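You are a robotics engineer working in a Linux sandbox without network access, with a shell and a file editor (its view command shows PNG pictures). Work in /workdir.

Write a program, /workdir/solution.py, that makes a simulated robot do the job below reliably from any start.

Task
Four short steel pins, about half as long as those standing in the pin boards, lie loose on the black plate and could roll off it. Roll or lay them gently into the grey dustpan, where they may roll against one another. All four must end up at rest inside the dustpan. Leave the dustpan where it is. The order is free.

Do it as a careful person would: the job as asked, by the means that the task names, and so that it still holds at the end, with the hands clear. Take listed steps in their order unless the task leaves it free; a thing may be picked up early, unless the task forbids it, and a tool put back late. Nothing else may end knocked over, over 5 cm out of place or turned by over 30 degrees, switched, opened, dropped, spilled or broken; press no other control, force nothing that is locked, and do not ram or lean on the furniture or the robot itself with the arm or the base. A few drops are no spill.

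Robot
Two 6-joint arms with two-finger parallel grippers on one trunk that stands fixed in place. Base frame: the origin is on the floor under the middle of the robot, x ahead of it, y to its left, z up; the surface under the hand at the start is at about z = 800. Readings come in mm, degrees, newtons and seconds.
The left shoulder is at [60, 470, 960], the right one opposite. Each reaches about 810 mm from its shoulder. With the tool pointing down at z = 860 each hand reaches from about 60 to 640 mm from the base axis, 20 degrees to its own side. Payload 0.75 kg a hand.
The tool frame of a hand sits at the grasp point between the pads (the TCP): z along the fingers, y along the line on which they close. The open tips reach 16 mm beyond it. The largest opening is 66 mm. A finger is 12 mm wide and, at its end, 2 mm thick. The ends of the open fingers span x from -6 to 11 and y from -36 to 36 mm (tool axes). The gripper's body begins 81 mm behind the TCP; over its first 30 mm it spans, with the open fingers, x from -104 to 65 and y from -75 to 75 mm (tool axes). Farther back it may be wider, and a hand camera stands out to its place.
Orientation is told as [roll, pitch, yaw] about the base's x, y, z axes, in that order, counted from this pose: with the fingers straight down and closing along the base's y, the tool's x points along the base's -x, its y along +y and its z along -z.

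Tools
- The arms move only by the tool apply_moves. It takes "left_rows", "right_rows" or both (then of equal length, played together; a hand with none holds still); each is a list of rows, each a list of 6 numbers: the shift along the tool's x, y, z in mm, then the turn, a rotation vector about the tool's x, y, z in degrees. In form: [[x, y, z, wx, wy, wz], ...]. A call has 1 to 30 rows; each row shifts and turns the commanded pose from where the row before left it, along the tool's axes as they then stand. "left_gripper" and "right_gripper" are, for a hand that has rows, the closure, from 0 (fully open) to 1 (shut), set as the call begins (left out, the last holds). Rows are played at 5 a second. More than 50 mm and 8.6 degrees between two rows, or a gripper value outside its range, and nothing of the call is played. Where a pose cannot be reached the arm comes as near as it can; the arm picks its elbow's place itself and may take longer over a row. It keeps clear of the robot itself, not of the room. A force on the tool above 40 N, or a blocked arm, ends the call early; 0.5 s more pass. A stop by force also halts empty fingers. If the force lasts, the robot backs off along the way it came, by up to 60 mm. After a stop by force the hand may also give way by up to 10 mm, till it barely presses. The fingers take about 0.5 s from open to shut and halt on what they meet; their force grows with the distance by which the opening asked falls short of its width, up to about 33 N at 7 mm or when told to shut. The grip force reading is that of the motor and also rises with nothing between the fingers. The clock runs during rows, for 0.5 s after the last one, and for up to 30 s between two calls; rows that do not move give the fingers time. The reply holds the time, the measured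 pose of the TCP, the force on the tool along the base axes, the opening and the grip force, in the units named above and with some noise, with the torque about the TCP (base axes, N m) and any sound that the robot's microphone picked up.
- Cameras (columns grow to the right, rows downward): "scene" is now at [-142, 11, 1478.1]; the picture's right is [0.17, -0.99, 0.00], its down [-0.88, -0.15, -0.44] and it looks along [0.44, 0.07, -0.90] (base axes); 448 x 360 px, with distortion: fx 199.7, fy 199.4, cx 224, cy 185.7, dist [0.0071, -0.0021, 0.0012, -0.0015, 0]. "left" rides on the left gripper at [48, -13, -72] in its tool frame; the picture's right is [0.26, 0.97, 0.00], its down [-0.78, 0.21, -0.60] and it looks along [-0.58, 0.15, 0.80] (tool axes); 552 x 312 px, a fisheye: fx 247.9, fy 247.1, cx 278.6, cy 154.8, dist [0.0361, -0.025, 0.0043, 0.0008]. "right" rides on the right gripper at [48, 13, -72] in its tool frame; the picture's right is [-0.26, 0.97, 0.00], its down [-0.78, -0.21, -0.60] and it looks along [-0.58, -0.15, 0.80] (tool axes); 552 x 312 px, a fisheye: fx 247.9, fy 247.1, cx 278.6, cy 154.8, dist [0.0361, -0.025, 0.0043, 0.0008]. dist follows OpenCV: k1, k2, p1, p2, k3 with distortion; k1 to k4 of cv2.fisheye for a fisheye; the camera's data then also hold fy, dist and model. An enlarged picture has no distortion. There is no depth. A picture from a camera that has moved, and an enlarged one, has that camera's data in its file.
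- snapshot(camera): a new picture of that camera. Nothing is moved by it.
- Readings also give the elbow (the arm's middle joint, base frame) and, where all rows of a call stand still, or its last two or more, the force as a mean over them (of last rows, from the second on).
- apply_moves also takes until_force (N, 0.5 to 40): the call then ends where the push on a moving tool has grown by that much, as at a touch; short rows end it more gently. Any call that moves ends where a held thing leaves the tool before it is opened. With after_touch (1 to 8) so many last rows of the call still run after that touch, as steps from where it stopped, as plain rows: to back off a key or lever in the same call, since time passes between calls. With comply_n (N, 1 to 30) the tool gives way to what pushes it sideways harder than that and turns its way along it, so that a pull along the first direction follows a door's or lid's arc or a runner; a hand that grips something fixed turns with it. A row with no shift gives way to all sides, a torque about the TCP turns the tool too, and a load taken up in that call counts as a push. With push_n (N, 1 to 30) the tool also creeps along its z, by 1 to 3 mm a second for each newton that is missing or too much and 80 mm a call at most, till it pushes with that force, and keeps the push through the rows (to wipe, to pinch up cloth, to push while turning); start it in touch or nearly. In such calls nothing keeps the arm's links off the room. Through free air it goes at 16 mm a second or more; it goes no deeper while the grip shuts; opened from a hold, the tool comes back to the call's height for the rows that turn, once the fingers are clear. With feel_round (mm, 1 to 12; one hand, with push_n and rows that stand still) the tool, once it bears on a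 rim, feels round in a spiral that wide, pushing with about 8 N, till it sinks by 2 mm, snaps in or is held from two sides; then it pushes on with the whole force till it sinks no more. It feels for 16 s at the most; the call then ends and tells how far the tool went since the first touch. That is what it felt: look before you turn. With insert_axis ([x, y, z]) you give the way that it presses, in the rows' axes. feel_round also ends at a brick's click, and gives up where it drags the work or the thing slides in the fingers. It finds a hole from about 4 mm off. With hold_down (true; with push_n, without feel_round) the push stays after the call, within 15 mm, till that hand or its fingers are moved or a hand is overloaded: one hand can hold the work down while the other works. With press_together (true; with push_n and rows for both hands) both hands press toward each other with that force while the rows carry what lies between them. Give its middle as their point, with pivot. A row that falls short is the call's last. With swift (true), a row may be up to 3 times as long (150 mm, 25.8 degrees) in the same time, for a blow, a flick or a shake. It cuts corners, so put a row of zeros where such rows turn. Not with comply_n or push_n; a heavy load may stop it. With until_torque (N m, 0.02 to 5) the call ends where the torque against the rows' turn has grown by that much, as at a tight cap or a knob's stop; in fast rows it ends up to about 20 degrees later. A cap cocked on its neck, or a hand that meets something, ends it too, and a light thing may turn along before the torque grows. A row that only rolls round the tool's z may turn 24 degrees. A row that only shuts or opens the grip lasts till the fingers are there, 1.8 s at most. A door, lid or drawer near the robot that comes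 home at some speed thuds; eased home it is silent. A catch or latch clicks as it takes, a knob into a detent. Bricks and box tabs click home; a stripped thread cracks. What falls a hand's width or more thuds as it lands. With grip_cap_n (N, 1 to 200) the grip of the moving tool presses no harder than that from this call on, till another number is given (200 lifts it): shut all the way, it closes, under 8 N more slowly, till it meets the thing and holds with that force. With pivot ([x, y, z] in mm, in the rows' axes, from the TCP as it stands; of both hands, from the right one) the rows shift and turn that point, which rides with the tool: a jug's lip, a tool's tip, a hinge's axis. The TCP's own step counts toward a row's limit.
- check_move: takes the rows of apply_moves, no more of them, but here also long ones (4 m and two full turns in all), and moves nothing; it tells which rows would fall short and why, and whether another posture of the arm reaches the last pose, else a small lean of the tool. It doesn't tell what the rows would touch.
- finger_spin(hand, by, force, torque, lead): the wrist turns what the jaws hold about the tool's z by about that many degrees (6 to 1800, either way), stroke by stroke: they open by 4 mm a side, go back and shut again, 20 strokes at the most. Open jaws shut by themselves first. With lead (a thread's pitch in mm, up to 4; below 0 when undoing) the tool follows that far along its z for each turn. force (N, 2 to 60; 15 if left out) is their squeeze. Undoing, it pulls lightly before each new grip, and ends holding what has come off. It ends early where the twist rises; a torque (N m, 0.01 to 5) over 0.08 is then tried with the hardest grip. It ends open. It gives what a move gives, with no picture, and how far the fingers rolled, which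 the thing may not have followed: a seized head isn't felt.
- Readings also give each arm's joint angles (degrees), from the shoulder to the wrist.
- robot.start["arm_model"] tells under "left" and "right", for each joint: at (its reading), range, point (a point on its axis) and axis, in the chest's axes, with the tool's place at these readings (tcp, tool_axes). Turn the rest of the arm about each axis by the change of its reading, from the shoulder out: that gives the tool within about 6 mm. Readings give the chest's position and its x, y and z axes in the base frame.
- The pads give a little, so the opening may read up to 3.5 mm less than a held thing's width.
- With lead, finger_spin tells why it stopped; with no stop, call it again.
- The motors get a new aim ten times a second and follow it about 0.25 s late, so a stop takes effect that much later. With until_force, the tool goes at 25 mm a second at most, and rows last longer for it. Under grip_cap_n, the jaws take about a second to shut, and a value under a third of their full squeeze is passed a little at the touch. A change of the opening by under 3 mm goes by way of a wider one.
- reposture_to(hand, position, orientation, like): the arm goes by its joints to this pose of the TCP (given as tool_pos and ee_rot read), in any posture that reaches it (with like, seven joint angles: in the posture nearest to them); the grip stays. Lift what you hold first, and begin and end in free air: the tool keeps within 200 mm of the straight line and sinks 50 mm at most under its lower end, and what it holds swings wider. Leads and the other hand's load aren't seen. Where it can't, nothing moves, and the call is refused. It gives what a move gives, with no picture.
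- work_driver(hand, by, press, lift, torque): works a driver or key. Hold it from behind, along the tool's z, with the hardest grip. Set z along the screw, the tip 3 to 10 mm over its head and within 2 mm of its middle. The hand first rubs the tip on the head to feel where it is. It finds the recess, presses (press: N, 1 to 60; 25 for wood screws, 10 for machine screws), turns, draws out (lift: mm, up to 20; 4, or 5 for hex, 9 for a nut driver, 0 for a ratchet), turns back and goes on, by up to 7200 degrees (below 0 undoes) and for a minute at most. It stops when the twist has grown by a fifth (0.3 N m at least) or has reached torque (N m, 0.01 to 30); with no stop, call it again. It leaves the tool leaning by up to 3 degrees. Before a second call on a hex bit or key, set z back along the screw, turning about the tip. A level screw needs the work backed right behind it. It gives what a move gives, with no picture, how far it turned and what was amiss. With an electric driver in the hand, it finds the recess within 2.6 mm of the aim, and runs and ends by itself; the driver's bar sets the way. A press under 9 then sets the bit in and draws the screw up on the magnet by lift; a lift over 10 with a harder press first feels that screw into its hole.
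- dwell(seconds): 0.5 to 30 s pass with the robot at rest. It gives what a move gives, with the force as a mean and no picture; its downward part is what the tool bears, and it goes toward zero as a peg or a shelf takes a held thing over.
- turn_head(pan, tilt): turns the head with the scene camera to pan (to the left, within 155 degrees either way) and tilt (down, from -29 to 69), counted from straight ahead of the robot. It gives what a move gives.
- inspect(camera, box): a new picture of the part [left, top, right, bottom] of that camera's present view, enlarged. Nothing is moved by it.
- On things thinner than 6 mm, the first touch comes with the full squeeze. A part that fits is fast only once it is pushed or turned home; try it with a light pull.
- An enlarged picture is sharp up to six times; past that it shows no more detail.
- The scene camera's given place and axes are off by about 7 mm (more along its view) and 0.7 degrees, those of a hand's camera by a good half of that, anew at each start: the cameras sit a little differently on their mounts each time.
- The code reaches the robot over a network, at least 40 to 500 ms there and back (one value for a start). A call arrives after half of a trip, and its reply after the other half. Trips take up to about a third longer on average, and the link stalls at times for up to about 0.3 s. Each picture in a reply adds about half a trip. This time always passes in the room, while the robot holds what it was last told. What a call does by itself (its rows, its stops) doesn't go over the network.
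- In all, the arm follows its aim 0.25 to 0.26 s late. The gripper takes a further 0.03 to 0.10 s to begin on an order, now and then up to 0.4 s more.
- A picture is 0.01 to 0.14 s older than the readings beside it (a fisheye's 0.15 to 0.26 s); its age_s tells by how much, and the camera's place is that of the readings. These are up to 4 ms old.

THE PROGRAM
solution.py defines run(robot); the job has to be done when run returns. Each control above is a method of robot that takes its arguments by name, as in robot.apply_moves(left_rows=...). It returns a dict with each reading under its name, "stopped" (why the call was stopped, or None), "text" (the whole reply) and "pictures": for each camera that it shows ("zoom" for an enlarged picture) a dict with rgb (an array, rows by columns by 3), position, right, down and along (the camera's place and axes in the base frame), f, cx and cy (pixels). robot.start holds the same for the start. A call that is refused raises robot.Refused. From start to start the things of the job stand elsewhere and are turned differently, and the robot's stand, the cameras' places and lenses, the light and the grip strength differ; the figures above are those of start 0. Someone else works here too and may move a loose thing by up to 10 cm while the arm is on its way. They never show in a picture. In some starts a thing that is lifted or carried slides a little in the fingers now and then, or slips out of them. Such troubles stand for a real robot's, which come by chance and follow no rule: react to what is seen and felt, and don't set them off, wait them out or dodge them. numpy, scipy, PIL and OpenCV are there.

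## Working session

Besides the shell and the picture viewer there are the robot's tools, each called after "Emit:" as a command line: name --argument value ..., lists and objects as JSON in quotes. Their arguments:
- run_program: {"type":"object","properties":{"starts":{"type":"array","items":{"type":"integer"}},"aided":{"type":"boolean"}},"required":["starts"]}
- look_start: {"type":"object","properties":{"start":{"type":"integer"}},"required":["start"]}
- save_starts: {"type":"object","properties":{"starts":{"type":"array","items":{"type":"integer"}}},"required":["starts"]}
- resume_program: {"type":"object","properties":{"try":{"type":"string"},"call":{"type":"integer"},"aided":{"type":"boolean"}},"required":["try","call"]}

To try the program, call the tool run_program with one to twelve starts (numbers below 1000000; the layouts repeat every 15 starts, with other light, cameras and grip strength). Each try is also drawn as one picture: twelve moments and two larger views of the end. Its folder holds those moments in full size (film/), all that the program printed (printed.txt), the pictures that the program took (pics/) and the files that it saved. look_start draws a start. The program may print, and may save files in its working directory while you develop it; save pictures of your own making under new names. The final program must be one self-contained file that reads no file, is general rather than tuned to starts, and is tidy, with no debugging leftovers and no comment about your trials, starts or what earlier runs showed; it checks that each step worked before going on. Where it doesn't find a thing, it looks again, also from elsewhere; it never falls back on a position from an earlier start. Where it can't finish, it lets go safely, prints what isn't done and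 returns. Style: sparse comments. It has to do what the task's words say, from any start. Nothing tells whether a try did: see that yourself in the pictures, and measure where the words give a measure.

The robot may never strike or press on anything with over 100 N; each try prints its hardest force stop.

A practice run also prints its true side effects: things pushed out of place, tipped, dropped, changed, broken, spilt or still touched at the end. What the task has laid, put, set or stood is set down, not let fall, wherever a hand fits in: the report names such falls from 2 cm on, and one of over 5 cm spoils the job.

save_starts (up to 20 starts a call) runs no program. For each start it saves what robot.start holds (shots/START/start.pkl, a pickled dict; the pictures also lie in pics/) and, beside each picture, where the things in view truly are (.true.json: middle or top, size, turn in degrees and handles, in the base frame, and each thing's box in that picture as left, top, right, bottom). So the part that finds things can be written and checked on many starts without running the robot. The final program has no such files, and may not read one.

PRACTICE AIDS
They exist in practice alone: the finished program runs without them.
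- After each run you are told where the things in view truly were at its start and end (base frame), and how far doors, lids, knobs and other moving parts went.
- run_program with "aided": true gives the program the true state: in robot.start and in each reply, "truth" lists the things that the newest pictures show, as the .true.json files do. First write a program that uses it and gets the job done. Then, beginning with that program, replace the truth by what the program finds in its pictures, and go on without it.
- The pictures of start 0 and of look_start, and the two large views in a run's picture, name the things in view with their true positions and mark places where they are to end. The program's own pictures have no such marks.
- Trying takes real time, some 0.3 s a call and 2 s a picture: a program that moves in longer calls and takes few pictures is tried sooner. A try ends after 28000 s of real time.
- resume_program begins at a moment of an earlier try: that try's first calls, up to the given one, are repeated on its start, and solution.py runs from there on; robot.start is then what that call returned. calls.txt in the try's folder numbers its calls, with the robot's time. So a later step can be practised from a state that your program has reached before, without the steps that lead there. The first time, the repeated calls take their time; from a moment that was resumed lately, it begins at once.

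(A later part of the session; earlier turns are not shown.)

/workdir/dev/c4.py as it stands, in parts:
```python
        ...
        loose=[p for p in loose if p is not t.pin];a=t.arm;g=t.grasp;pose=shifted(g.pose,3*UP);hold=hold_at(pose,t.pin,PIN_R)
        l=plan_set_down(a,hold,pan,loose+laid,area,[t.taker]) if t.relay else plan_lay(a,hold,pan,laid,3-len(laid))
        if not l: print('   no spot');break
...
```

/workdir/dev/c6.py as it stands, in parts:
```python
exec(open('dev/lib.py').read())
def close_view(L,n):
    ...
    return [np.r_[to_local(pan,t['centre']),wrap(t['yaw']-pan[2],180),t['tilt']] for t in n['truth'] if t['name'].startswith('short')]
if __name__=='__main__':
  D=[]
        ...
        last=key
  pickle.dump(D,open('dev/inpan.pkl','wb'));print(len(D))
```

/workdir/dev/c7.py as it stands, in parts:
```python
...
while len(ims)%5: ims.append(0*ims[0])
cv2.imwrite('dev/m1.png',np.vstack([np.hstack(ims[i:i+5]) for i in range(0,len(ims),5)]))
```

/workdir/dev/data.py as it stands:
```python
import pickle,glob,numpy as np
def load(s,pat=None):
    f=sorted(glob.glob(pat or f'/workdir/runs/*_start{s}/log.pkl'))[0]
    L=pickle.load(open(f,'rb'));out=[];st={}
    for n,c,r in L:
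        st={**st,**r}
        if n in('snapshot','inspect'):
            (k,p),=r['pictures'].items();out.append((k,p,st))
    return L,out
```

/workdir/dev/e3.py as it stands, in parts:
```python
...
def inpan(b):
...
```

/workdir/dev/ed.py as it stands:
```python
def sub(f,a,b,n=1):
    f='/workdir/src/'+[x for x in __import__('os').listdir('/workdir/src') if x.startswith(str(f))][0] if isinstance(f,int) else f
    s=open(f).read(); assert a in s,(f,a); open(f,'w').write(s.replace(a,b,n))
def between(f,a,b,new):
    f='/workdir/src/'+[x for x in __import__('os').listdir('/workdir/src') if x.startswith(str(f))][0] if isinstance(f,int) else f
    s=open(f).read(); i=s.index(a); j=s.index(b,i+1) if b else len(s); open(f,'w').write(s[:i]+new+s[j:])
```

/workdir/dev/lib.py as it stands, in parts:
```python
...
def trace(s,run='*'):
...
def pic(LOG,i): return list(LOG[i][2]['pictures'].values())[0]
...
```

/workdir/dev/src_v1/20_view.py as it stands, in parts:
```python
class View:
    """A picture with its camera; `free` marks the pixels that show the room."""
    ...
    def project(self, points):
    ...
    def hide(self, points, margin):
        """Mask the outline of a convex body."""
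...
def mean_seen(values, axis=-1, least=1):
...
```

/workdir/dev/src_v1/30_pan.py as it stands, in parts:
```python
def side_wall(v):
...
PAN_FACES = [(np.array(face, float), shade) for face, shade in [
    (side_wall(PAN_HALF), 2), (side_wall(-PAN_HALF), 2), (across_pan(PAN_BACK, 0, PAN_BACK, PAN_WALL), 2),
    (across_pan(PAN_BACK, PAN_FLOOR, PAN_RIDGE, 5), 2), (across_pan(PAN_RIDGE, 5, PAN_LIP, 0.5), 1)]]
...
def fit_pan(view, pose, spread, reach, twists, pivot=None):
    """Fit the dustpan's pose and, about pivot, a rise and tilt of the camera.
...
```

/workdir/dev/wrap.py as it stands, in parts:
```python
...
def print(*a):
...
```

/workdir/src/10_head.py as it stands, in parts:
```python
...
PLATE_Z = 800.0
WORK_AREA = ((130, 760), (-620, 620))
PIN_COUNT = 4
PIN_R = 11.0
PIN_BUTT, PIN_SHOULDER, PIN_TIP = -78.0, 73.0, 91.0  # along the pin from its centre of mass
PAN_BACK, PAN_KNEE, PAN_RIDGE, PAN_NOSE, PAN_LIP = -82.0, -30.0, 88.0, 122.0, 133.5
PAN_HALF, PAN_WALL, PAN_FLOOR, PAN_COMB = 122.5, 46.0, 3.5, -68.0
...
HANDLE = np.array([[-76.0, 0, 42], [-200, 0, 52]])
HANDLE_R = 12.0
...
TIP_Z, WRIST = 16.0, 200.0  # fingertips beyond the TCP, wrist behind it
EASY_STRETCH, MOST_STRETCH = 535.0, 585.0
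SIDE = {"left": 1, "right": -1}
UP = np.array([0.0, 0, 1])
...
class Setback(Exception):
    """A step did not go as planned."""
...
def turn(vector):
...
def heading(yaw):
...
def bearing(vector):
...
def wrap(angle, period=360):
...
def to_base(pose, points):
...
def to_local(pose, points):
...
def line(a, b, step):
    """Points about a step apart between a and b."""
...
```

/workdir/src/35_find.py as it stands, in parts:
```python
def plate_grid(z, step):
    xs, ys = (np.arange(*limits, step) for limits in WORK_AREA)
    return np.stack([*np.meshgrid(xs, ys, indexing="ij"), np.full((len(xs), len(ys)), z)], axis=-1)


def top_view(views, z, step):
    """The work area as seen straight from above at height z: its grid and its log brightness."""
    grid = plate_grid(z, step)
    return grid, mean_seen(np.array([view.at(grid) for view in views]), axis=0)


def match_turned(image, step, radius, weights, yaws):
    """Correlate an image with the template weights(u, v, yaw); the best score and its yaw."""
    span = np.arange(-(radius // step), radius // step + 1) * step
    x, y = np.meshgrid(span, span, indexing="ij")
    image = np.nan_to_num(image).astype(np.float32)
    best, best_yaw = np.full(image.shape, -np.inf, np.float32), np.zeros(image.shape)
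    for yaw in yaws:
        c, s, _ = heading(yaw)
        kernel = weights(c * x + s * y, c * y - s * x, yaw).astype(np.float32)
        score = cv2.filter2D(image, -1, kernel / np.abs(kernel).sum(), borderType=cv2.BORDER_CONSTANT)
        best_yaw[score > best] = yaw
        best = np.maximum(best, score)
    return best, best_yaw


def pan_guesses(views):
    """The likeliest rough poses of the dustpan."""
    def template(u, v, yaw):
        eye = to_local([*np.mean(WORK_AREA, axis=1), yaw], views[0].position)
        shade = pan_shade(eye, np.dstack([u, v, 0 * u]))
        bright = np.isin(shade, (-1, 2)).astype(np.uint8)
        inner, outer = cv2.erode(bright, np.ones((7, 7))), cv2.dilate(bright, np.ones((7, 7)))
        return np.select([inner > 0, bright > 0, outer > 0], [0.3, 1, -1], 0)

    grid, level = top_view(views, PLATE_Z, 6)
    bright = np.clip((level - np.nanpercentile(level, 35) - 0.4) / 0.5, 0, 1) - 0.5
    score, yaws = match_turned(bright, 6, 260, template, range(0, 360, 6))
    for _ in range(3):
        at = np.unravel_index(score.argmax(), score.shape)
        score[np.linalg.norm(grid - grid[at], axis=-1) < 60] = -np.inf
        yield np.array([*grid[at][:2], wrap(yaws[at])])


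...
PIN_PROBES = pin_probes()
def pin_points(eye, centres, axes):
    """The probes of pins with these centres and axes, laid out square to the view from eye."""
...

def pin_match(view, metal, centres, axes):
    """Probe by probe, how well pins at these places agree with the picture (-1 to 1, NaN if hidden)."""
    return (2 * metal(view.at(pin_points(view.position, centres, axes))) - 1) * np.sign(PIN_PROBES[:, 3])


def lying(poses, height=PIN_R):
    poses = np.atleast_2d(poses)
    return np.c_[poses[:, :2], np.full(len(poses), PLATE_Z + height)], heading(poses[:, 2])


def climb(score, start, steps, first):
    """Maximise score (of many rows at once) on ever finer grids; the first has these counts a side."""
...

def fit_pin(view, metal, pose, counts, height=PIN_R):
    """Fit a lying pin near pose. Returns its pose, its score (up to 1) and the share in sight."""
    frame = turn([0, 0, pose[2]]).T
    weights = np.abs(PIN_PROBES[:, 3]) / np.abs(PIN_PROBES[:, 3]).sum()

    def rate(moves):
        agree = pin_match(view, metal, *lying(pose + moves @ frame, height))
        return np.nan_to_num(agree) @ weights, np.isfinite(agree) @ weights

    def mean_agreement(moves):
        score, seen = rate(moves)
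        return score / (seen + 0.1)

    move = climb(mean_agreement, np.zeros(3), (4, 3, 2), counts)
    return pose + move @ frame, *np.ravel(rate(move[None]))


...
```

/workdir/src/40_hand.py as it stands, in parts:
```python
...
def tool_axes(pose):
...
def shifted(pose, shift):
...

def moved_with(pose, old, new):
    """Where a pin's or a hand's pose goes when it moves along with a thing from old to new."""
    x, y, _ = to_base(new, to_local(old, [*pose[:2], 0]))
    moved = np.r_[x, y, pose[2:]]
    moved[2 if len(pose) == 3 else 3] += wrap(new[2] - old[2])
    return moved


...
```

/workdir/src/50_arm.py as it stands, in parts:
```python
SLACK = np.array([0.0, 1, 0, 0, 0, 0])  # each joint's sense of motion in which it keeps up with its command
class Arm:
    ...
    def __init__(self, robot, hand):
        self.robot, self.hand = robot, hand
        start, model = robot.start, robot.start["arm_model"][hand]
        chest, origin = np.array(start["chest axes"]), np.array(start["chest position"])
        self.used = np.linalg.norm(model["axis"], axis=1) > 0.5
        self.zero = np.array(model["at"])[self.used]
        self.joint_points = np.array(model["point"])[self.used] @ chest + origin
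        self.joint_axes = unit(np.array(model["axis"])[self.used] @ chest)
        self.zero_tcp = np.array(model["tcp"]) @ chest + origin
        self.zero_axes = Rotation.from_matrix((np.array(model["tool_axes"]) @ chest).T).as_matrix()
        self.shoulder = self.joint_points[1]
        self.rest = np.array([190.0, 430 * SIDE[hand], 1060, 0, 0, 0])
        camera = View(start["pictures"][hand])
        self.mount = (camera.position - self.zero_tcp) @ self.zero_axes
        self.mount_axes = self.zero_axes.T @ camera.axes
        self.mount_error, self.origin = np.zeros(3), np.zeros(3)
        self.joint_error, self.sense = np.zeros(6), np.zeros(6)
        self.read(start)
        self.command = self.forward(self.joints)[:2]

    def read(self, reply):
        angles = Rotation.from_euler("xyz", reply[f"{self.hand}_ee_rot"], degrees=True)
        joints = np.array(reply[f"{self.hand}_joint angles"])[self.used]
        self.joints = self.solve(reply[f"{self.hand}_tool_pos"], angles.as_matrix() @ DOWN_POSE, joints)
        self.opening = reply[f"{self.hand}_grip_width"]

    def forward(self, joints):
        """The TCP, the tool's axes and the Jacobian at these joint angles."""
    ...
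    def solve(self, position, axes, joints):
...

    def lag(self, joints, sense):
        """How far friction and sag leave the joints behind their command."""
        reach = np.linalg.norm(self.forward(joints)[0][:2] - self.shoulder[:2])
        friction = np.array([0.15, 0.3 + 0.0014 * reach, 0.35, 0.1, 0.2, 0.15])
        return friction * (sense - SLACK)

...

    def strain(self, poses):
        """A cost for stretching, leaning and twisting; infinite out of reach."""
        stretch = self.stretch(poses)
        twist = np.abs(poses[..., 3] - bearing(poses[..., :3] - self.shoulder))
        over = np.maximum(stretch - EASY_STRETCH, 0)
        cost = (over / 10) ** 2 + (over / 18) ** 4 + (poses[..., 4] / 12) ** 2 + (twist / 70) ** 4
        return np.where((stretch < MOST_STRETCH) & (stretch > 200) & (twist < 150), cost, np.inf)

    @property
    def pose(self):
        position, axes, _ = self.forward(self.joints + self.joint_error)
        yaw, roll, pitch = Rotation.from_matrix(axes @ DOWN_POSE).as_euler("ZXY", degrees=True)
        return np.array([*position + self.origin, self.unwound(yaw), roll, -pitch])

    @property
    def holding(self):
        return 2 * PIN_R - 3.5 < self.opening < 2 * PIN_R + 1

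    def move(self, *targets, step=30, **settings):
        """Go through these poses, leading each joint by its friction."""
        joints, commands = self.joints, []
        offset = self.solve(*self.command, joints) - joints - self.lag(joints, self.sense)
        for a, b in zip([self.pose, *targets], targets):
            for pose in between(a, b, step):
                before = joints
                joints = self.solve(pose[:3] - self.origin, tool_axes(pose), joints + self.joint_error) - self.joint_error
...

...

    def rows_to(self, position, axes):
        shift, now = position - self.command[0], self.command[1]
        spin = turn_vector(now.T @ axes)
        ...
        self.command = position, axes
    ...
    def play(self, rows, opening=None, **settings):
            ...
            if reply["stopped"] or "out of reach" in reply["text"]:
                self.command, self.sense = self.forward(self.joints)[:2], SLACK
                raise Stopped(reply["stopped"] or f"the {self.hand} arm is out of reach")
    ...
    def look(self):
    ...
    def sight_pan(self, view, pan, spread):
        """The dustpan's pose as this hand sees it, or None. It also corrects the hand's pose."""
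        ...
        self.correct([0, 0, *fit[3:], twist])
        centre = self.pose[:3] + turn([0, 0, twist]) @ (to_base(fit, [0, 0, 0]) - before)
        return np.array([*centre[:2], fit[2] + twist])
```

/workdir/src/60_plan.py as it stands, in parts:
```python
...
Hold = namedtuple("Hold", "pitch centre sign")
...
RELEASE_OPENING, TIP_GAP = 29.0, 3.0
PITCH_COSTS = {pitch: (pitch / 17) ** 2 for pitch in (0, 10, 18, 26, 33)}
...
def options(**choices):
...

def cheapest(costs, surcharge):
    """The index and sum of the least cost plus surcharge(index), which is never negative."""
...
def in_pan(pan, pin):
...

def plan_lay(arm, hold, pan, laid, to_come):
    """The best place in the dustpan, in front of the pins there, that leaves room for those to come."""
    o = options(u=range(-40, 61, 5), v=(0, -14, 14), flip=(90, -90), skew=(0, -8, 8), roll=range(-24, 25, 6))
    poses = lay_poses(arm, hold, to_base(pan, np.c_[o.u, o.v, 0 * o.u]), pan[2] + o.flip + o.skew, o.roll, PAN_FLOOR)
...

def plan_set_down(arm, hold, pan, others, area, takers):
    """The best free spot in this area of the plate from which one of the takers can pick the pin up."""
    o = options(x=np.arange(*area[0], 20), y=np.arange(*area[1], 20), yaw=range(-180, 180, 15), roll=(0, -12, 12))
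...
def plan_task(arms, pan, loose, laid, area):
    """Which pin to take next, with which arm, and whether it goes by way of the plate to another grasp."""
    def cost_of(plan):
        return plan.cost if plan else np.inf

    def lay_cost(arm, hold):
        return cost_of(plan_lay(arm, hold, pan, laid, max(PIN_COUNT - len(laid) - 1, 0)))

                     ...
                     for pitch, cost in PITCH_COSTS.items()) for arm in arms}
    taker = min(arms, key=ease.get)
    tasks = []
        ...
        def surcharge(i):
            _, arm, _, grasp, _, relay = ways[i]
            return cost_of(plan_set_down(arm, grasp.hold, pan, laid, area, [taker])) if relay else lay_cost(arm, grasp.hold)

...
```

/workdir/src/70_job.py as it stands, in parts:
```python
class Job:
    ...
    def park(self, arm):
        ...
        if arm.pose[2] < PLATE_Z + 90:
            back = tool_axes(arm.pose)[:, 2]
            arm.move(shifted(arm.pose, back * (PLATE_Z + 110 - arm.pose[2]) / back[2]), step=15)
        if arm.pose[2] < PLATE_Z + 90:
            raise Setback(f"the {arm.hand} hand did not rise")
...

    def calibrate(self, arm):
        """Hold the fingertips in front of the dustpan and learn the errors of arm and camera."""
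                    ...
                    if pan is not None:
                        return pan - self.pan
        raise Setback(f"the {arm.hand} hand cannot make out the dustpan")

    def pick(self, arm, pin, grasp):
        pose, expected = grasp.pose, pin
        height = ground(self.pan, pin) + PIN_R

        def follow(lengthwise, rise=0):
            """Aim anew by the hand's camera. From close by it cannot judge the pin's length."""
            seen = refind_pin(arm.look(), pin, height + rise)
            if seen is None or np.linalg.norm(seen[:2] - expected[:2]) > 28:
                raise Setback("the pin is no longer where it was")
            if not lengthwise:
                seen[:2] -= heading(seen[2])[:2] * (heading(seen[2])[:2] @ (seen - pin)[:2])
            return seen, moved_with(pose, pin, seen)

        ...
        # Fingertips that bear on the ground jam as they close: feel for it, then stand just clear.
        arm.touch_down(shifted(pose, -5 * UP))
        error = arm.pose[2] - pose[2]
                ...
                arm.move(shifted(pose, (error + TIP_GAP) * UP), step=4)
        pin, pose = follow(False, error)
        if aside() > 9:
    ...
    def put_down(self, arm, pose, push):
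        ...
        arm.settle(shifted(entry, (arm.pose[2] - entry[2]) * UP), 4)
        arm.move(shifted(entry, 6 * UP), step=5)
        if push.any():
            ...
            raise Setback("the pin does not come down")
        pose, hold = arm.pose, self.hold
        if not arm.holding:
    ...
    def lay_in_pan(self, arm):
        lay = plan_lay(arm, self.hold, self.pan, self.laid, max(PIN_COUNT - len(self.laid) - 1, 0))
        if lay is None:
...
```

```bash
cd /workdir; cp -r src dev/src_v2; cat > dev/e1.py <<'E'
exec(open('dev/ed.py').read())
sub(10,"EASY_STRETCH, MOST_STRETCH = 535.0, 585.0","EASY_STRETCH, MOST_STRETCH, ARM_LENGTH = 535.0, 585.0, 606.0")
between(50,"    def strain(self, poses):","    @property",'''    def strain(self, poses):
        """A cost for stretching, leaning, twisting and straightening the wrist; infinite out of reach."""
        fingers = tool_axes(poses)[..., 2]
        wrist = poses[..., :3] - WRIST * fingers - self.shoulder
        stretch = np.linalg.norm(wrist, axis=-1)
        lean = np.arctan2((fingers * heading(bearing(wrist))).sum(axis=-1), -fingers[..., 2])
        bend = np.degrees(np.arcsin(np.minimum(stretch / ARM_LENGTH, 1)) + np.arcsin(wrist[..., 2] / stretch) - lean)
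        twist = np.abs(poses[..., 3] - bearing(poses[..., :3] - self.shoulder))
        over = np.maximum(stretch - EASY_STRETCH, 0)
        cost = ((over / 10) ** 2 + (over / 18) ** 4 + (poses[..., 4] / 12) ** 2 + (twist / 70) ** 4
                + (np.maximum(24 - bend, 0) / 4) ** 2)
        return np.where((stretch < MOST_STRETCH) & (stretch > 190) & (twist < 150) & (bend > 10), cost, np.inf)

''')
between(50,"    def move(self","    def rows_to",'''    def move(self, *targets, step=30, press=False, **settings):
        """Go through these poses, leading each joint by its friction.

        A move makes up for what the last one fell short by, unless that one was to press on something.
        """
        if not self.pressing:
            self.aim = self.pose
            self.offset = self.solve(*self.command, self.joints) - self.joints - self.lag(self.joints, self.sense)
        joints, commands = self.joints_at(self.aim, self.joints), []
        for a, b in zip([self.aim, *targets], targets):
            for pose in between(a, b, step):
                before, joints = joints, self.joints_at(pose, joints)
                self.sense = np.clip(self.sense + 10 * (joints - before), -1, 1)
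                commands.append(self.forward(joints + self.offset + self.lag(joints, self.sense))[:2])
        self.aim, self.pressing = targets[-1], press
        self.play([row for command in commands for row in self.rows_to(*command)] + [[0] * 6], **settings)

    def settle(self, target, tolerance=2.0):
        for _ in range(3):
            if np.linalg.norm(self.pose[:3] - target[:3]) > tolerance:
                self.move(target, step=10)

    def touch_down(self, target, highest):
        """Step down till something stops the hand. Returns how far above the target that is."""
        self.move(shifted(target, highest * UP), step=4, press=True)
        free = max(self.force[2], 5)
        for height in np.arange(highest - 3.5, -13, -3.5):
            self.move(shifted(target, height * UP), step=4, press=True)
            behind = self.pose[2] - self.aim[2]
            if behind > 7 or (behind > 3 and self.force[2] > free + 5):
                break
        return self.pose[2] - target[2]

''')
sub(50,"    def lag(self",'''    def joints_at(self, pose, near):
        return self.solve(pose[:3] - self.origin, tool_axes(pose), near + self.joint_error) - self.joint_error

    def lag(self''')
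sub(50,'''        self.opening = reply[f"{self.hand}_grip_width"]
''','''        self.opening, self.force = reply[f"{self.hand}_grip_width"], reply[f"{self.hand}_wrist_force"]
''')
sub(50,'''        self.command = self.forward(self.joints)[:2]

''','''        self.command = self.forward(self.joints)[:2]
        self.aim, self.offset, self.pressing = self.pose, np.zeros(6), False

''')
sub(50,"self.command, self.sense = self.forward(self.joints)[:2], SLACK","self.command, self.sense, self.pressing = self.forward(self.joints)[:2], SLACK, False")
sub(40,"def moved_with",'''def withdrawn(pose, rise):
    """The pose drawn straight back along the fingers till it is that much higher."""
    fingers = tool_axes(pose)[:, 2]
    return shifted(pose, fingers * rise / fingers[2])


def moved_with''')
between(60,"def plan_set_down","def plan_set_down" if 0 else "    \"\"\"The best free spot",'''def easiest_lay(arm, pan, laid):
    """The best way for this arm to lay a pin that it may hold as it likes, or None."""
    lays = [(plan_lay(arm, Hold(pitch, np.array([3, 0, 8]), 1), pan, laid), cost) for pitch, cost in PITCH_COSTS.items()]
    return min((lay._replace(cost=lay.cost + cost) for lay, cost in lays if lay), key=cost_of, default=None)


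def plan_set_down(arm, hold, pan, others, area, takers):
''')
between(60,"    def cost_of(plan):","    taker = min",'''    ease = {arm: cost_of(easiest_lay(arm, pan, laid)) for arm in arms}
''')
sub(60,"def cheapest(costs",'''def cost_of(plan):
    return plan.cost if plan else np.inf


def cheapest(costs''')
sub(60,"return cost_of(plan_set_down(arm, grasp.hold, pan, laid, area, [taker])) if relay else lay_cost(arm, grasp.hold)",
 "return cost_of(plan_set_down(arm, grasp.hold, pan, laid, area, [taker]) if relay\n                           else plan_lay(arm, grasp.hold, pan, laid))")
sub(60,"def plan_lay(arm, hold, pan, laid, to_come):","def plan_lay(arm, hold, pan, laid):")
sub(60,"    o = options(u=range","    to_come = max(PIN_COUNT - len(laid) - 1, 0)\n    o = options(u=range")
sub(70,"plan_lay(arm, self.hold, self.pan, self.laid, max(PIN_COUNT - len(self.laid) - 1, 0))","plan_lay(arm, self.hold, self.pan, self.laid)")
sub(70,'''            back = tool_axes(arm.pose)[:, 2]
            arm.move(shifted(arm.pose, back * (PLATE_Z + 110 - arm.pose[2]) / back[2]), step=15)
''','''            arm.move(withdrawn(arm.pose, PLATE_Z + 110 - arm.pose[2]), step=15)
''')
between(70,"    def calibrate","        centre = ",'''    def sight_from_afar(self, arm):
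        """Hold the fingertips in front of the dustpan and learn the errors of arm and camera."""
''')
sub(70,'''                        return pan - self.pan
        raise Setback(f"the {arm.hand} hand cannot make out the dustpan")
''','''                        return pan
        raise Setback(f"the {arm.hand} hand cannot make out the dustpan")

    def calibrate(self, arm):
        """How far from the head's camera this hand sees the dustpan, if it can from right above it."""
        pan = self.sight_from_afar(arm)
        lay = easiest_lay(arm, pan, [])
        if lay:
            above = withdrawn(lay.pose, 75)
            arm.move(above, step=20)
            arm.settle(above, 8)
            closer = arm.sight_pan(arm.look(), pan, (12, 12, 2, 5, 1.5, 1.5))
            pan = pan if closer is None else closer
        return pan - self.pan
''')
between(70,"        arm.touch_down(shifted(pose, -5","        pin, pose = follow(False, error)",'''        arm.move(shifted(pose, 16 * UP), step=5)
        error = arm.touch_down(pose, 7)
        if error > 9:
            raise Setback("the fingers did not come down around the pin")
        for _ in range(4):
            if not 1.2 < arm.pose[2] - pose[2] - error < 6:
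                arm.move(shifted(pose, (error + TIP_GAP) * UP), step=4)
''')
between(70,"        arm.move(shifted(entry, 6 * UP), step=5)","        pose, hold = arm.pose",'''        arm.move(shifted(entry, 12 * UP), step=5)
        if push.any():
            arm.move(shifted(entry, 6 * UP), shifted(pose, 6 * UP), step=4, press=True)
        if arm.touch_down(pose, 4) > 11:
            raise Setback("the pin does not come down")
''')
E
python3 dev/e1.py; sed -i 's/plan_lay(a,hold,pan,laid,3-len(laid))/plan_lay(a,hold,pan,laid)/' dev/c4.py; python3 dev/c4.py 0 4 10 11 13 | cut -c1-150
```

```text
0 [473. -88.  -5.]
   l   c64 g5.8 w44.0 r10.0 lay [-95.  24.  33.] [-5.  0.] push0 st554/560 len528 hmax58 >48:59
   r   c29 g1.3 w44.0 r0.0 lay [85.  0. 18.] [ 0. -0.] push26 st518/543 len503 hmax46 >48:0
   r   c33 g0.4 w44.0 r0.0 lay [ 85. -12.  10.] [15.  0.] push16 st518/540 len501 hmax46 >48:0
   l R c98 g0.0 w44.0 r0.0 lay [15.  0.  0.] [301.3  69. ] push0 st472/474 len261 hmax20 >48:0
   r   c29 g2.8 w44.0 r0.0 lay [85.  0. 26.] [40. -0.] push6 st530/555 len362 hmax66 >48:141
   7.2s
4 [365. 140. 179.]
   r   c49 g5.7 w44.0 r0.0 lay [ 89. -18.  33.] [-5. 14.] push0 st544/545 len576 hmax46 >48:0
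   r   c55 g6.4 w44.0 r-10.0 lay [ 89. -12.  33.] [15. 14.] push11 st540/540 len608 hmax46 >48:0
   l   c22 g1.6 w39.0 r0.0 lay [-91.   0.  10.] [20.  0.] push26 st412/402 len297 hmax49 >48:15
   l   c27 g0.0 w44.0 r0.0 lay [-91.   0.   0.] [45. -0.] push6 st421/426 len248 hmax47 >48:0
   2.6s
10 [ 533.  -38. -105.]
   l   c57 g6.2 w44.0 r10.0 lay [-15. -24.  33.] [ 0. -0.] push0 st554/557 len320 hmax66 >48:185
   l   c92 g13.0 w44.0 r20.0 lay [-15. -24.  33.] [0. 0.] push31 st552/572 len440 hmax66 >48:201
   r   c31 g1.2 w44.0 r0.0 lay [-15.  18.  18.] [20.  0.] push11 st537/534 len223 hmax46 >48:0
   r   c37 g1.1 w44.0 r0.0 lay [-15.  12.  18.] [45. -0.] push6 st534/538 len280 hmax46 >48:0
   2.6s
11 [555.   3. -95.]
   l   c46 g6.2 w44.0 r10.0 lay [ -5. -18.  33.] [-5. -0.] push0 st551/552 len330 hmax66 >48:200
   l   c70 g5.0 w44.0 r10.0 lay [ -5. -24.  26.] [  0. -14.] push26 st546/567 len403 hmax66 >48:191
   r   c41 g3.4 w44.0 r0.0 lay [-5. 24. 26.] [ 25. -14.] push6 st538/537 len268 hmax46 >48:0
   r   c46 g1.1 w44.0 r0.0 lay [-5. 24. 18.] [ 45. -14.] push11 st538/538 len322 hmax46 >48:0
   2.6s
13 [ 346. -108.  169.]
   r   c23 g0.4 w44.0 r0.0 lay [79. -6. 10.] [-25.   0.] push0 st433/438 len223 hmax66 >48:114
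   r   c29 g0.0 w44.0 r0.0 lay [79.  0.  0.] [-15.  -0.] push21 st469/467 len291 hmax66 >48:105
   l   c36 g2.6 w44.0 r0.0 lay [-101.   12.   26.] [15.  0.] push1 st539/542 len365 hmax46 >48:0
   l   c44 g1.2 w44.0 r0.0 lay [-101.   12.   18.] [45.  0.] push1 st542/546 len373 hmax46 >48:0
   2.5s
```

```bash
cd /workdir; cat > dev/c8.py <<'E'
exec(open('dev/lib.py').read())
import copy
D=pickle.load(open('dev/inpan.pkl','rb'))
PAN_POINTS=np.vstack([face for face,_ in PAN_FACES])
def changed(view,pan,empty,empty_pan):
    corners=np.array(list(itertools.product((-100,100),(-100,100),(10,))))
    warp=cv2.getPerspectiveTransform(*(v.project(to_base(p,corners)).astype(np.float32) for v,p in((empty,empty_pan),(view,pan))))
    d=view.level-cv2.warpPerspective(empty.level,warp,view.level.shape[::-1],borderMode=cv2.BORDER_REPLICATE)
    return d-np.median(d)
if __name__=='__main__':
  ims=[]
  for k,(run,s,c,(r,rp),(w,wp),T) in enumerate(D):
    if len(T)>=3 and k%2==0:
        d=changed(w,wp,r,rp)
        x,y=w.project(to_base(wp,[20,0,10])).astype(int)
        a=np.clip(128+250*d,0,255).astype(np.uint8)[max(y-110,0):,max(x-130,0):][:220,:260]
        b=np.clip(np.exp(w.level)-12,0,255).astype(np.uint8)[max(y-110,0):,max(x-130,0):][:220,:260]
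        im=np.hstack([b,a]);cv2.putText(im,f'{k} {run} {s}',(3,14),0,.45,255);ims.append(cv2.resize(im,(520,220)))
  while len(ims)%3: ims.append(0*ims[0])
  cv2.imwrite('dev/m1.png',np.vstack([np.hstack(ims[i:i+3]) for i in range(0,len(ims),3)]))
E
python3 dev/c8.py
```

```text
(no output)
```

View /workdir/dev/m1.png

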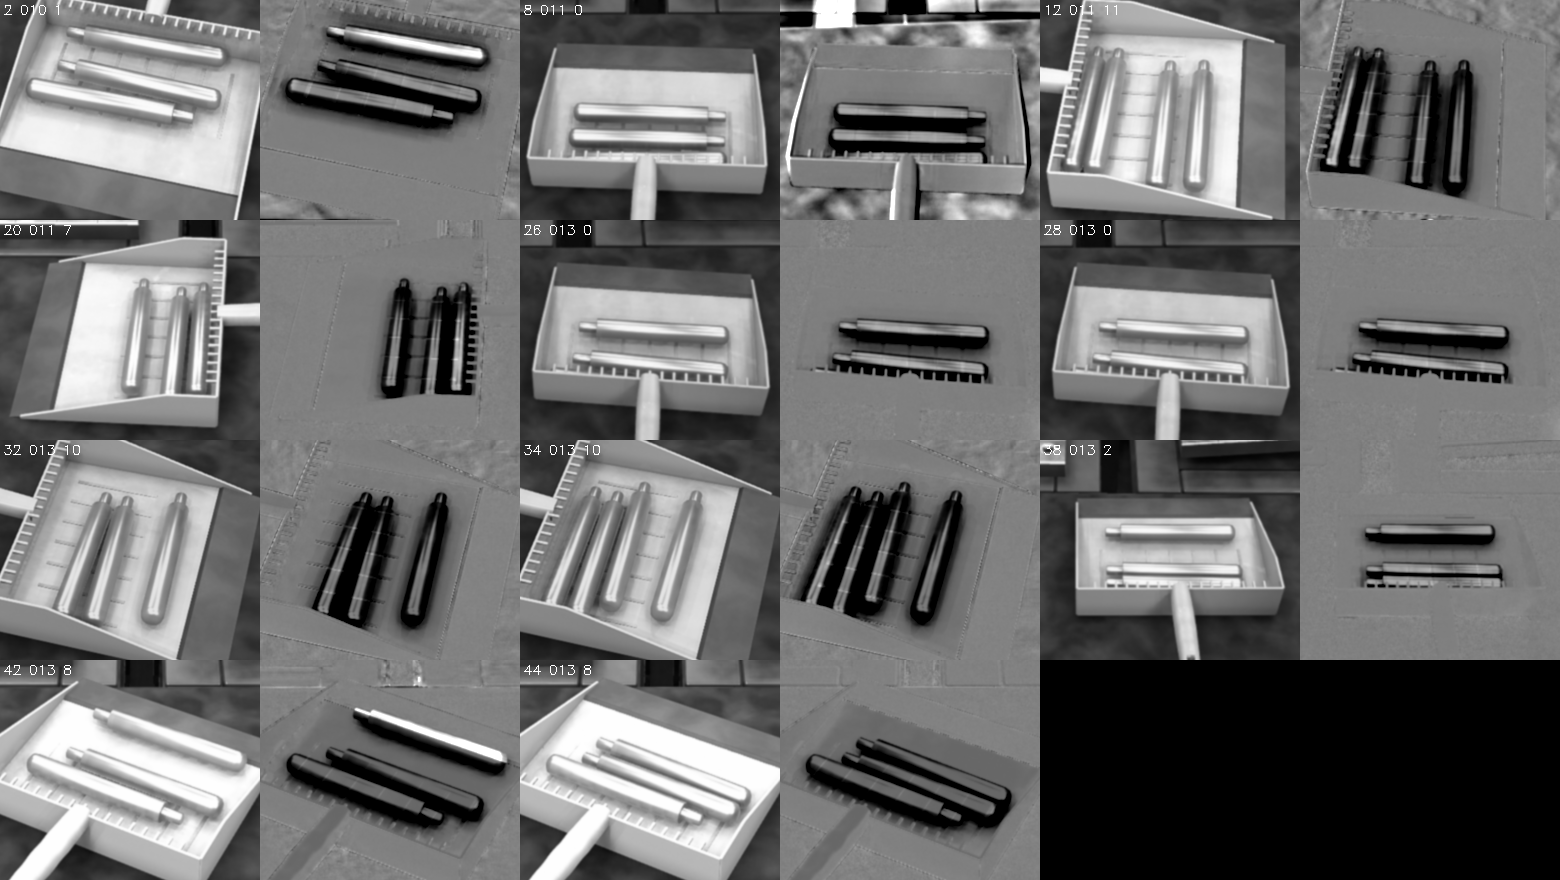

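```bash
cd /workdir; cat > dev/e2.py <<'E'
exec(open('dev/ed.py').read())
between(35,"def plate_grid","def match_turned",'''def plate_grid(z, step):
    xs, ys = (np.arange(*limits, step) for limits in WORK_AREA)
    return np.stack([*np.meshgrid(xs, ys, indexing="ij"), np.full((len(xs), len(ys)), z)], axis=-1)


def top_view(views, grid):
    """How much brighter than the plate these views show the grid's points."""
    levels = [view.at(grid) for view in views]
    return mean_seen(np.array([level - np.nanpercentile(level, 35) for level in levels]), axis=0)


class Chart(View):
    """What a camera sees of steel (0 to 1), laid out on a level grid at the height of a pin's axis."""
    STEP = 1.25

    def __init__(self, position, steel):
        self.position = position
        self.level, self.free = np.nan_to_num(steel).astype(np.float32), np.isfinite(steel).astype(np.uint8)

    def project(self, points):
        rays = points - self.position
        spots = self.position + rays * (PLATE_Z + PIN_R - self.position[2]) / rays[..., 2:]
        return (spots[..., :2] - np.min(WORK_AREA, axis=1))[..., ::-1] / self.STEP

    def without(self, pins):
        chart = Chart(self.position, np.where(self.free, self.level, np.nan))
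        ring = heading(np.arange(0, 360, 30))[:, [2, 0, 1]] * PIN_R + PIN_R * UP
        for pin in pins:
            chart.hide(to_base(pin, np.vstack([ring + [PIN_BUTT, 0, 0], ring + [PIN_SHOULDER + 8, 0, 0]])), 0)
        return chart


''')
sub(35,'''    grid, level = top_view(views, PLATE_Z, 6)
    bright = np.clip((level - np.nanpercentile(level, 35) - 0.4) / 0.5, 0, 1) - 0.5
''','''    grid = plate_grid(PLATE_Z, 6)
    bright = np.clip((top_view(views, grid) - 0.4) / 0.5, 0, 1) - 0.5
''')
between(35,"def pin_match","def lying","")
between(35,"def fit_pin","",'''def fit_pin(view, pose, counts, height=PIN_R):
    """Fit a lying pin near pose in a view of steel. Returns its pose, its score (up to 1) and the share in sight."""
    frame = turn([0, 0, pose[2]]).T
    weights = PIN_PROBES[:, 3] / np.abs(PIN_PROBES[:, 3]).sum()

    def rate(moves):
        steel = view.at(pin_points(view.position, *lying(pose + moves @ frame, height)))
        seen = np.isfinite(steel) @ np.abs(weights)
        return np.nan_to_num(2 * steel - 1) @ weights / (seen + 0.1), seen

    move = climb(lambda moves: rate(moves)[0], np.zeros(3), (4, 3, 2), counts)
    return pose + move @ frame, *np.ravel(rate(move[None]))


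def steel_on_plate(brightness):
    return np.clip((brightness - 0.2) / 0.35, 0, 1)


def pin_ends(pose, height=PIN_R):
    return to_base(pose, [[PIN_BUTT + 5, 0, height], [PIN_TIP - 5, 0, height]])


def box(low, high):
    return np.array(list(itertools.product(*zip(low, high))), float)


def chart_steel(views, pan, close, empty):
    """Steel is what is brighter than the plate, or in the dustpan what differs from its empty look."""
    grid = plate_grid(PLATE_Z + PIN_R, Chart.STEP)
    chart = Chart(views[0].position, steel_on_plate(top_view(views, grid)))
    outside = Chart(chart.position, np.zeros(grid.shape[:2]))
    outside.hide(to_base(pan, np.vstack([face for face, _ in PAN_FACES])), 1)
    inside = outside.free == 0
    change = close.at(grid[inside]) - empty.view.at(to_base(empty.pan, to_local(pan, grid[inside])))
    outside.level[inside] = np.clip((np.abs(np.nan_to_num(change - np.nanmedian(change))) - T0) / T1, 0, 1)
    filled = cv2.morphologyEx(outside.level, cv2.MORPH_CLOSE, cv2.getStructuringElement(cv2.MORPH_ELLIPSE, (KK, KK)))
    chart.level[inside] = filled[inside]
    for v in (PAN_HALF, -PAN_HALF):
        chart.hide(to_base(pan, [*side_wall(v)[1:3], (80, v, 14), (PAN_BACK, v, 14)]), 2)
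    chart.hide(to_base(pan, box((PAN_BACK, -PAN_HALF, 14), (PAN_BACK, PAN_HALF, PAN_WALL))), 2)
    chart.hide(to_base(pan, np.vstack([box(end - HANDLE_R, end + HANDLE_R) for end in HANDLE])), 2)
    return chart
T0,T1,KK=0.12,0.12,11

def find_pins(chart):
    """The poses of the pins in a chart. Each one found is masked, so that those that touch it stand out."""
    grid = plate_grid(PLATE_Z + PIN_R, 2.5)
    found = []
    for _ in range(9):
        rest = chart.without(found)
        match, yaws = match_turned(rest.at(grid) - 0.5, 2.5, 102, pin_template, range(0, 180, 4))
        at = np.unravel_index(match.argmax(), match.shape)
        if match[at] < 0.12:
            break
        fits = [fit_pin(rest, np.array([*grid[at][:2], yaws[at] + flip]), (5, 1, 1)) for flip in (0, 180)]
        found.append(max(fits, key=lambda fit: fit[1])[0])
    fits = [fit_pin(chart.without(found[:i] + found[i + 1:]), pose, (2, 1, 1)) for i, pose in enumerate(found)]
    return fits


def refind_pin(view, pose, height):
    """A pin's pose in a close view, or None if it does not lie near pose."""
    around = [(s, t, PIN_R) for s in range(-80, 121, 10) for t in range(-90, 91, 6)]
    levels = view.at(to_base(pose, around))
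    if np.isfinite(levels).sum() < 20:
        return None
    view.level = steel_on_plate(view.level - np.nanpercentile(levels, 30))
    pose, score, seen = fit_pin(view, pose, (6, 6, 3), height)
    return pose if seen > 0.3 and score > 0.42 else None


''')
E
python3 dev/e2.py
cat > dev/c6.py <<'E'
exec(open('dev/lib.py').read())
def survey_views(L,n):
    i=n['call'];v=View(pic(L,i));sh=np.zeros(3) if n['shift'] is None else n['shift']
    fit,share,count=fit_pan(v,n['pan']-sh,np.array([30,30,10,8,.5,.5]),25,range(-6,7,3))
    j=i-1
    while L[j][1]['box'][2]-L[j][1]['box'][0]<150: j-=1
    V=[View(pic(L,j-1)),View(pic(L,j)),v]
    for w in V: w.position+=sh+fit[3]*UP;w.axes=turn([*fit[4:],0])@w.axes
    return V,fit[:3]+sh
def true_pins(n,pan):
    P=[t for t in n['truth'] if 'top' in t and t['name']=='dustpan'][0];tp=np.array([*P['top'][:2],P['yaw']])
    return [np.r_[to_base(pan,to_local(tp,t['centre'])),t['yaw']+90+pan[2]-tp[2],t['tilt']] for t in n['truth'] if t['name'].startswith('short')]
if __name__=='__main__':
  D=[]
  for f in sorted(glob.glob(sys.argv[1])):
    run,s=f[5:8],int(f.split('start')[1].split('/')[0]);L,N=trace(s,run);S=[n for n in N if n['kind']=='survey'];rv,rp=survey_views(L,S[0]);last=None
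    for n in S[1:]:
        key=np.round(np.ravel([t['centre'] for t in n['truth'] if t['name'].startswith('short')])/4).tolist()
        if key!=last:
            V,pan=survey_views(L,n);D.append((run,s,n['call'],SimpleNamespace(view=rv[2],pan=rp),V,pan,true_pins(n,pan)))
        last=key
  pickle.dump(D,open('dev/inpan.pkl','wb'));print(len(D))
E
python3 dev/c6.py 'runs/01[0-9]_start*/trace.pkl'
cat > dev/c8.py <<'E'
exec(open('dev/lib.py').read())
D=pickle.load(open('dev/inpan.pkl','rb'));ims=[]
sel=[int(a) for a in sys.argv[1:]] or range(len(D))
t0=time.time()
for k in sel:
    run,s,c,empty,V,pan,T=D[k]
    ch=chart_steel(V[:2],pan,V[2],empty);F=find_pins(ch);out=[];used=set()
    for t in T:
        l=to_local(pan,t[:3]);inp=abs(l[0]-20)<115 and abs(l[1])<125
        d=[abs((to_base(p,[6.5,0,0])-t[:3])@heading(t[3]+90))+0.3*abs((to_base(p,[6.5,0,0])-t[:3])@heading(t[3])) for p,_,_ in F]
        i=int(np.argmin(d)) if F else 0
        tag=f'u{l[0]:.0f}' if inp else 'P'
        if not F or d[i]>12: out.append(f'{tag}:MISS');continue
        used.add(i);p,sc,se=F[i];e=to_base(p,[6.5,0,0])-t[:3]
        out.append(f'{tag}:{sc:.2f}/{se:.1f}'+(f'({e@heading(t[3]+90):.0f},{e@heading(t[3]):.0f},{wrap(p[2]-t[3],180):.0f})' if inp else ''))
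    print(k,run,s,*out,'| X',*[f'{sc:.2f}/{se:.1f}'+(f'@u{to_local(pan,to_base(p,[0,0,0]))[0]:.0f}' if in_pan(pan,p) else '') for i,(p,sc,se) in enumerate(F) if i not in used and sc>0.35])
    im=cv2.cvtColor(np.where(ch.free,ch.level*255,90).astype(np.uint8),cv2.COLOR_GRAY2BGR)
    for p,sc,se in F: cv2.line(im,*[tuple(q) for q in ch.project(pin_ends(p)).round().astype(int).tolist()],(0,200,0) if sc>.55 else (0,0,255),2)
    im=cv2.resize(np.ascontiguousarray(im[::-1,::-1]),None,fx=.52,fy=.52,interpolation=cv2.INTER_AREA);cv2.putText(im,str(k),(3,250),0,.5,(0,255,255));ims.append(im)
print((time.time()-t0)/len(sel))
ims=ims[:12]
while len(ims)%3: ims.append(0*ims[0])
cv2.imwrite('dev/m1.png',np.vstack([np.hstack(ims[i:i+3]) for i in range(0,len(ims),3)]))
E
python3 dev/c8.py $(seq 0 5 58)
```

```text
98
0 010 1 P:0.77/1.0 P:0.80/1.0 P:0.77/1.0 P:0.78/1.0 | X 0.52/1.0 0.79/0.4 0.67/0.6 0.72/0.7
5 010 1 u49:MISS u-14:MISS u18:MISS u-67:MISS | X 0.66/0.9@u61 0.56/0.8@u31 0.54/0.9@u-2 0.52/1.0 0.78/0.5 0.83/0.6 0.80/0.6 0.39/1.0
10 011 0 P:0.78/1.0 u-47:MISS u-10:0.53/0.9(-11,-1,1) P:0.55/1.0 | X 0.75/0.5 0.56/0.6 0.82/0.5 0.62/0.5
15 011 11 u-44:0.41/1.0(8,-4,2) P:0.76/1.0 u-66:MISS u14:0.70/0.5(-6,3,2) | X 0.53/1.0 0.36/0.8 0.72/0.4@u8
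20 011 2 P:0.84/1.0 u-25:MISS P:0.82/1.0 P:MISS | X 0.55/1.0 0.71/0.5 0.71/0.4 0.39/1.0 0.64/0.6@u-37 0.71/0.4
25 011 2 P:0.81/1.0 u-67:MISS u-11:MISS P:MISS | X 0.55/1.0 0.39/0.8 0.73/0.5 0.70/0.4 0.39/1.0 0.68/0.9@u-24 0.71/0.4 0.38/0.8
30 011 2 P:0.74/1.0 u-67:MISS u-11:MISS P:MISS | X 0.55/1.0 0.38/0.8 0.73/0.5 0.70/0.4 0.40/1.0 0.70/0.9@u-24 0.71/0.4 0.39/0.7
35 011 3 P:0.79/1.0 u-19:0.72/0.5(-5,2,2) P:0.80/1.0 u-69:0.72/0.5(5,20,-0) | X 0.52/1.0 0.71/0.4@u-26 0.41/0.6
40 011 4 P:0.78/1.0 P:0.80/1.0 P:0.73/1.0 P:0.78/1.0 | X 0.53/1.0 0.69/0.7 0.57/0.7 0.82/0.5 0.70/0.5
45 011 4 P:0.78/1.0 P:0.80/1.0 P:0.73/1.0 P:0.75/1.0 | X 0.53/1.0 0.69/0.7 0.57/0.7 0.82/0.5 0.70/0.5
50 011 7 P:0.80/1.0 P:0.80/1.0 P:0.79/1.0 P:0.80/1.0 | X 0.77/0.5 0.54/1.0 0.70/0.5 0.71/0.5
55 011 7 u-58:MISS P:0.79/1.0 u-32:MISS u11:MISS | X 0.77/0.5 0.54/1.0 0.70/0.5 0.71/0.5 0.72/0.7 0.86/0.6 0.71/0.7
2.568277657032013
```

View /workdir/dev/m1.png

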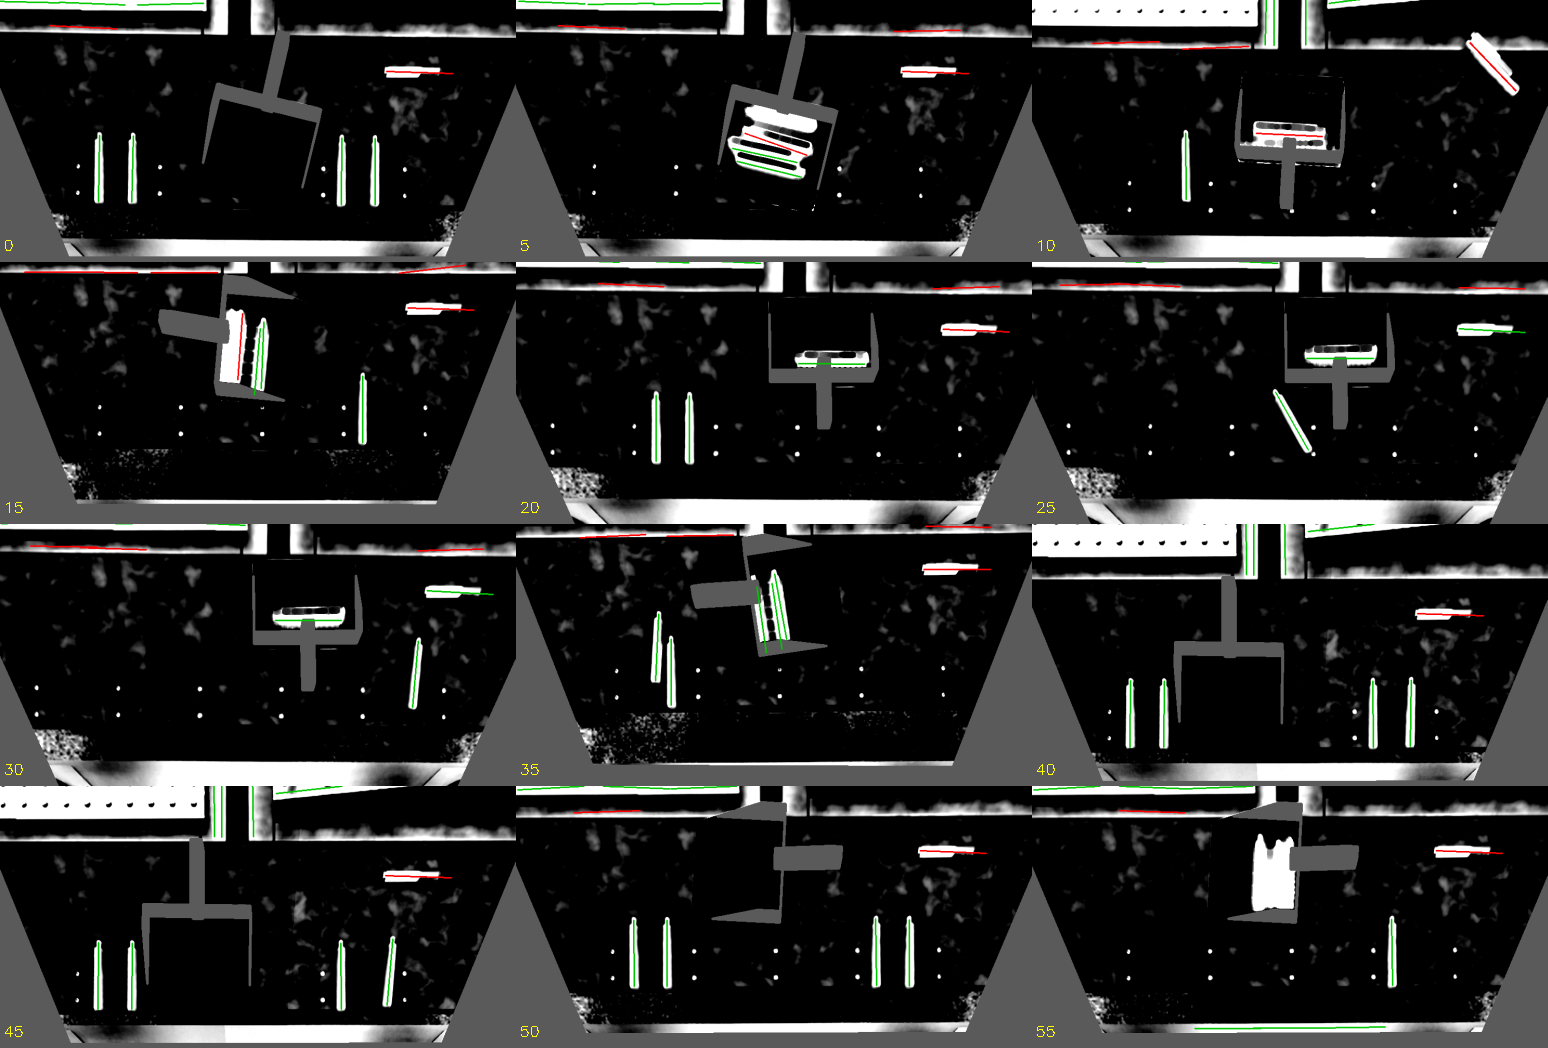

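```bash
cd /workdir; cat > dev/c9.py <<'E'
exec(open('dev/lib.py').read())
D=pickle.load(open('dev/inpan.pkl','rb'));ims=[];last=None
for k,(run,s,c,empty,V,pan,T) in enumerate(D):
    L=sorted([to_local(pan,t[:3]) for t in T if abs(to_local(pan,t[:3])[0]-20)<115 and abs(to_local(pan,t[:3])[1])<125],key=lambda l:l[0])
    key=np.round(np.ravel(L)/6).tolist()
    if len(L)<2 or key==last: continue
    last=key
    us=np.arange(-95,135,1.);G=np.array([[(u,v,14.5) for v in range(-45,46,5)] for u in us])
    a=V[2].at(to_base(pan,G));b=empty.view.at(to_base(empty.pan,G));d=np.median(a-b,axis=1);im=np.zeros((130,306,3),np.uint8)
    X=lambda u:int((u+95)*1.33);Y=lambda d:int(np.clip(45-d*75,0,129))
    cv2.line(im,(0,45),(306,45),(80,80,80))
    for l in L: cv2.rectangle(im,(X(l[0]-11),120),(X(l[0]+11),128),(0,200,255))
    cv2.polylines(im,[np.array([(X(u),Y(x)) for u,x in zip(us,d)])],False,(255,255,255))
    cv2.putText(im,f'{k} s{s} y{pan[2]:.0f}',(200,110),0,.4,(0,255,0));ims.append(im)
print(len(ims));ims=ims[:35]
while len(ims)%5: ims.append(0*ims[0])
cv2.imwrite('dev/m1.png',np.vstack([np.hstack(ims[i:i+5]) for i in range(0,len(ims),5)]))
E
python3 dev/c9.py
```

```text
28
```

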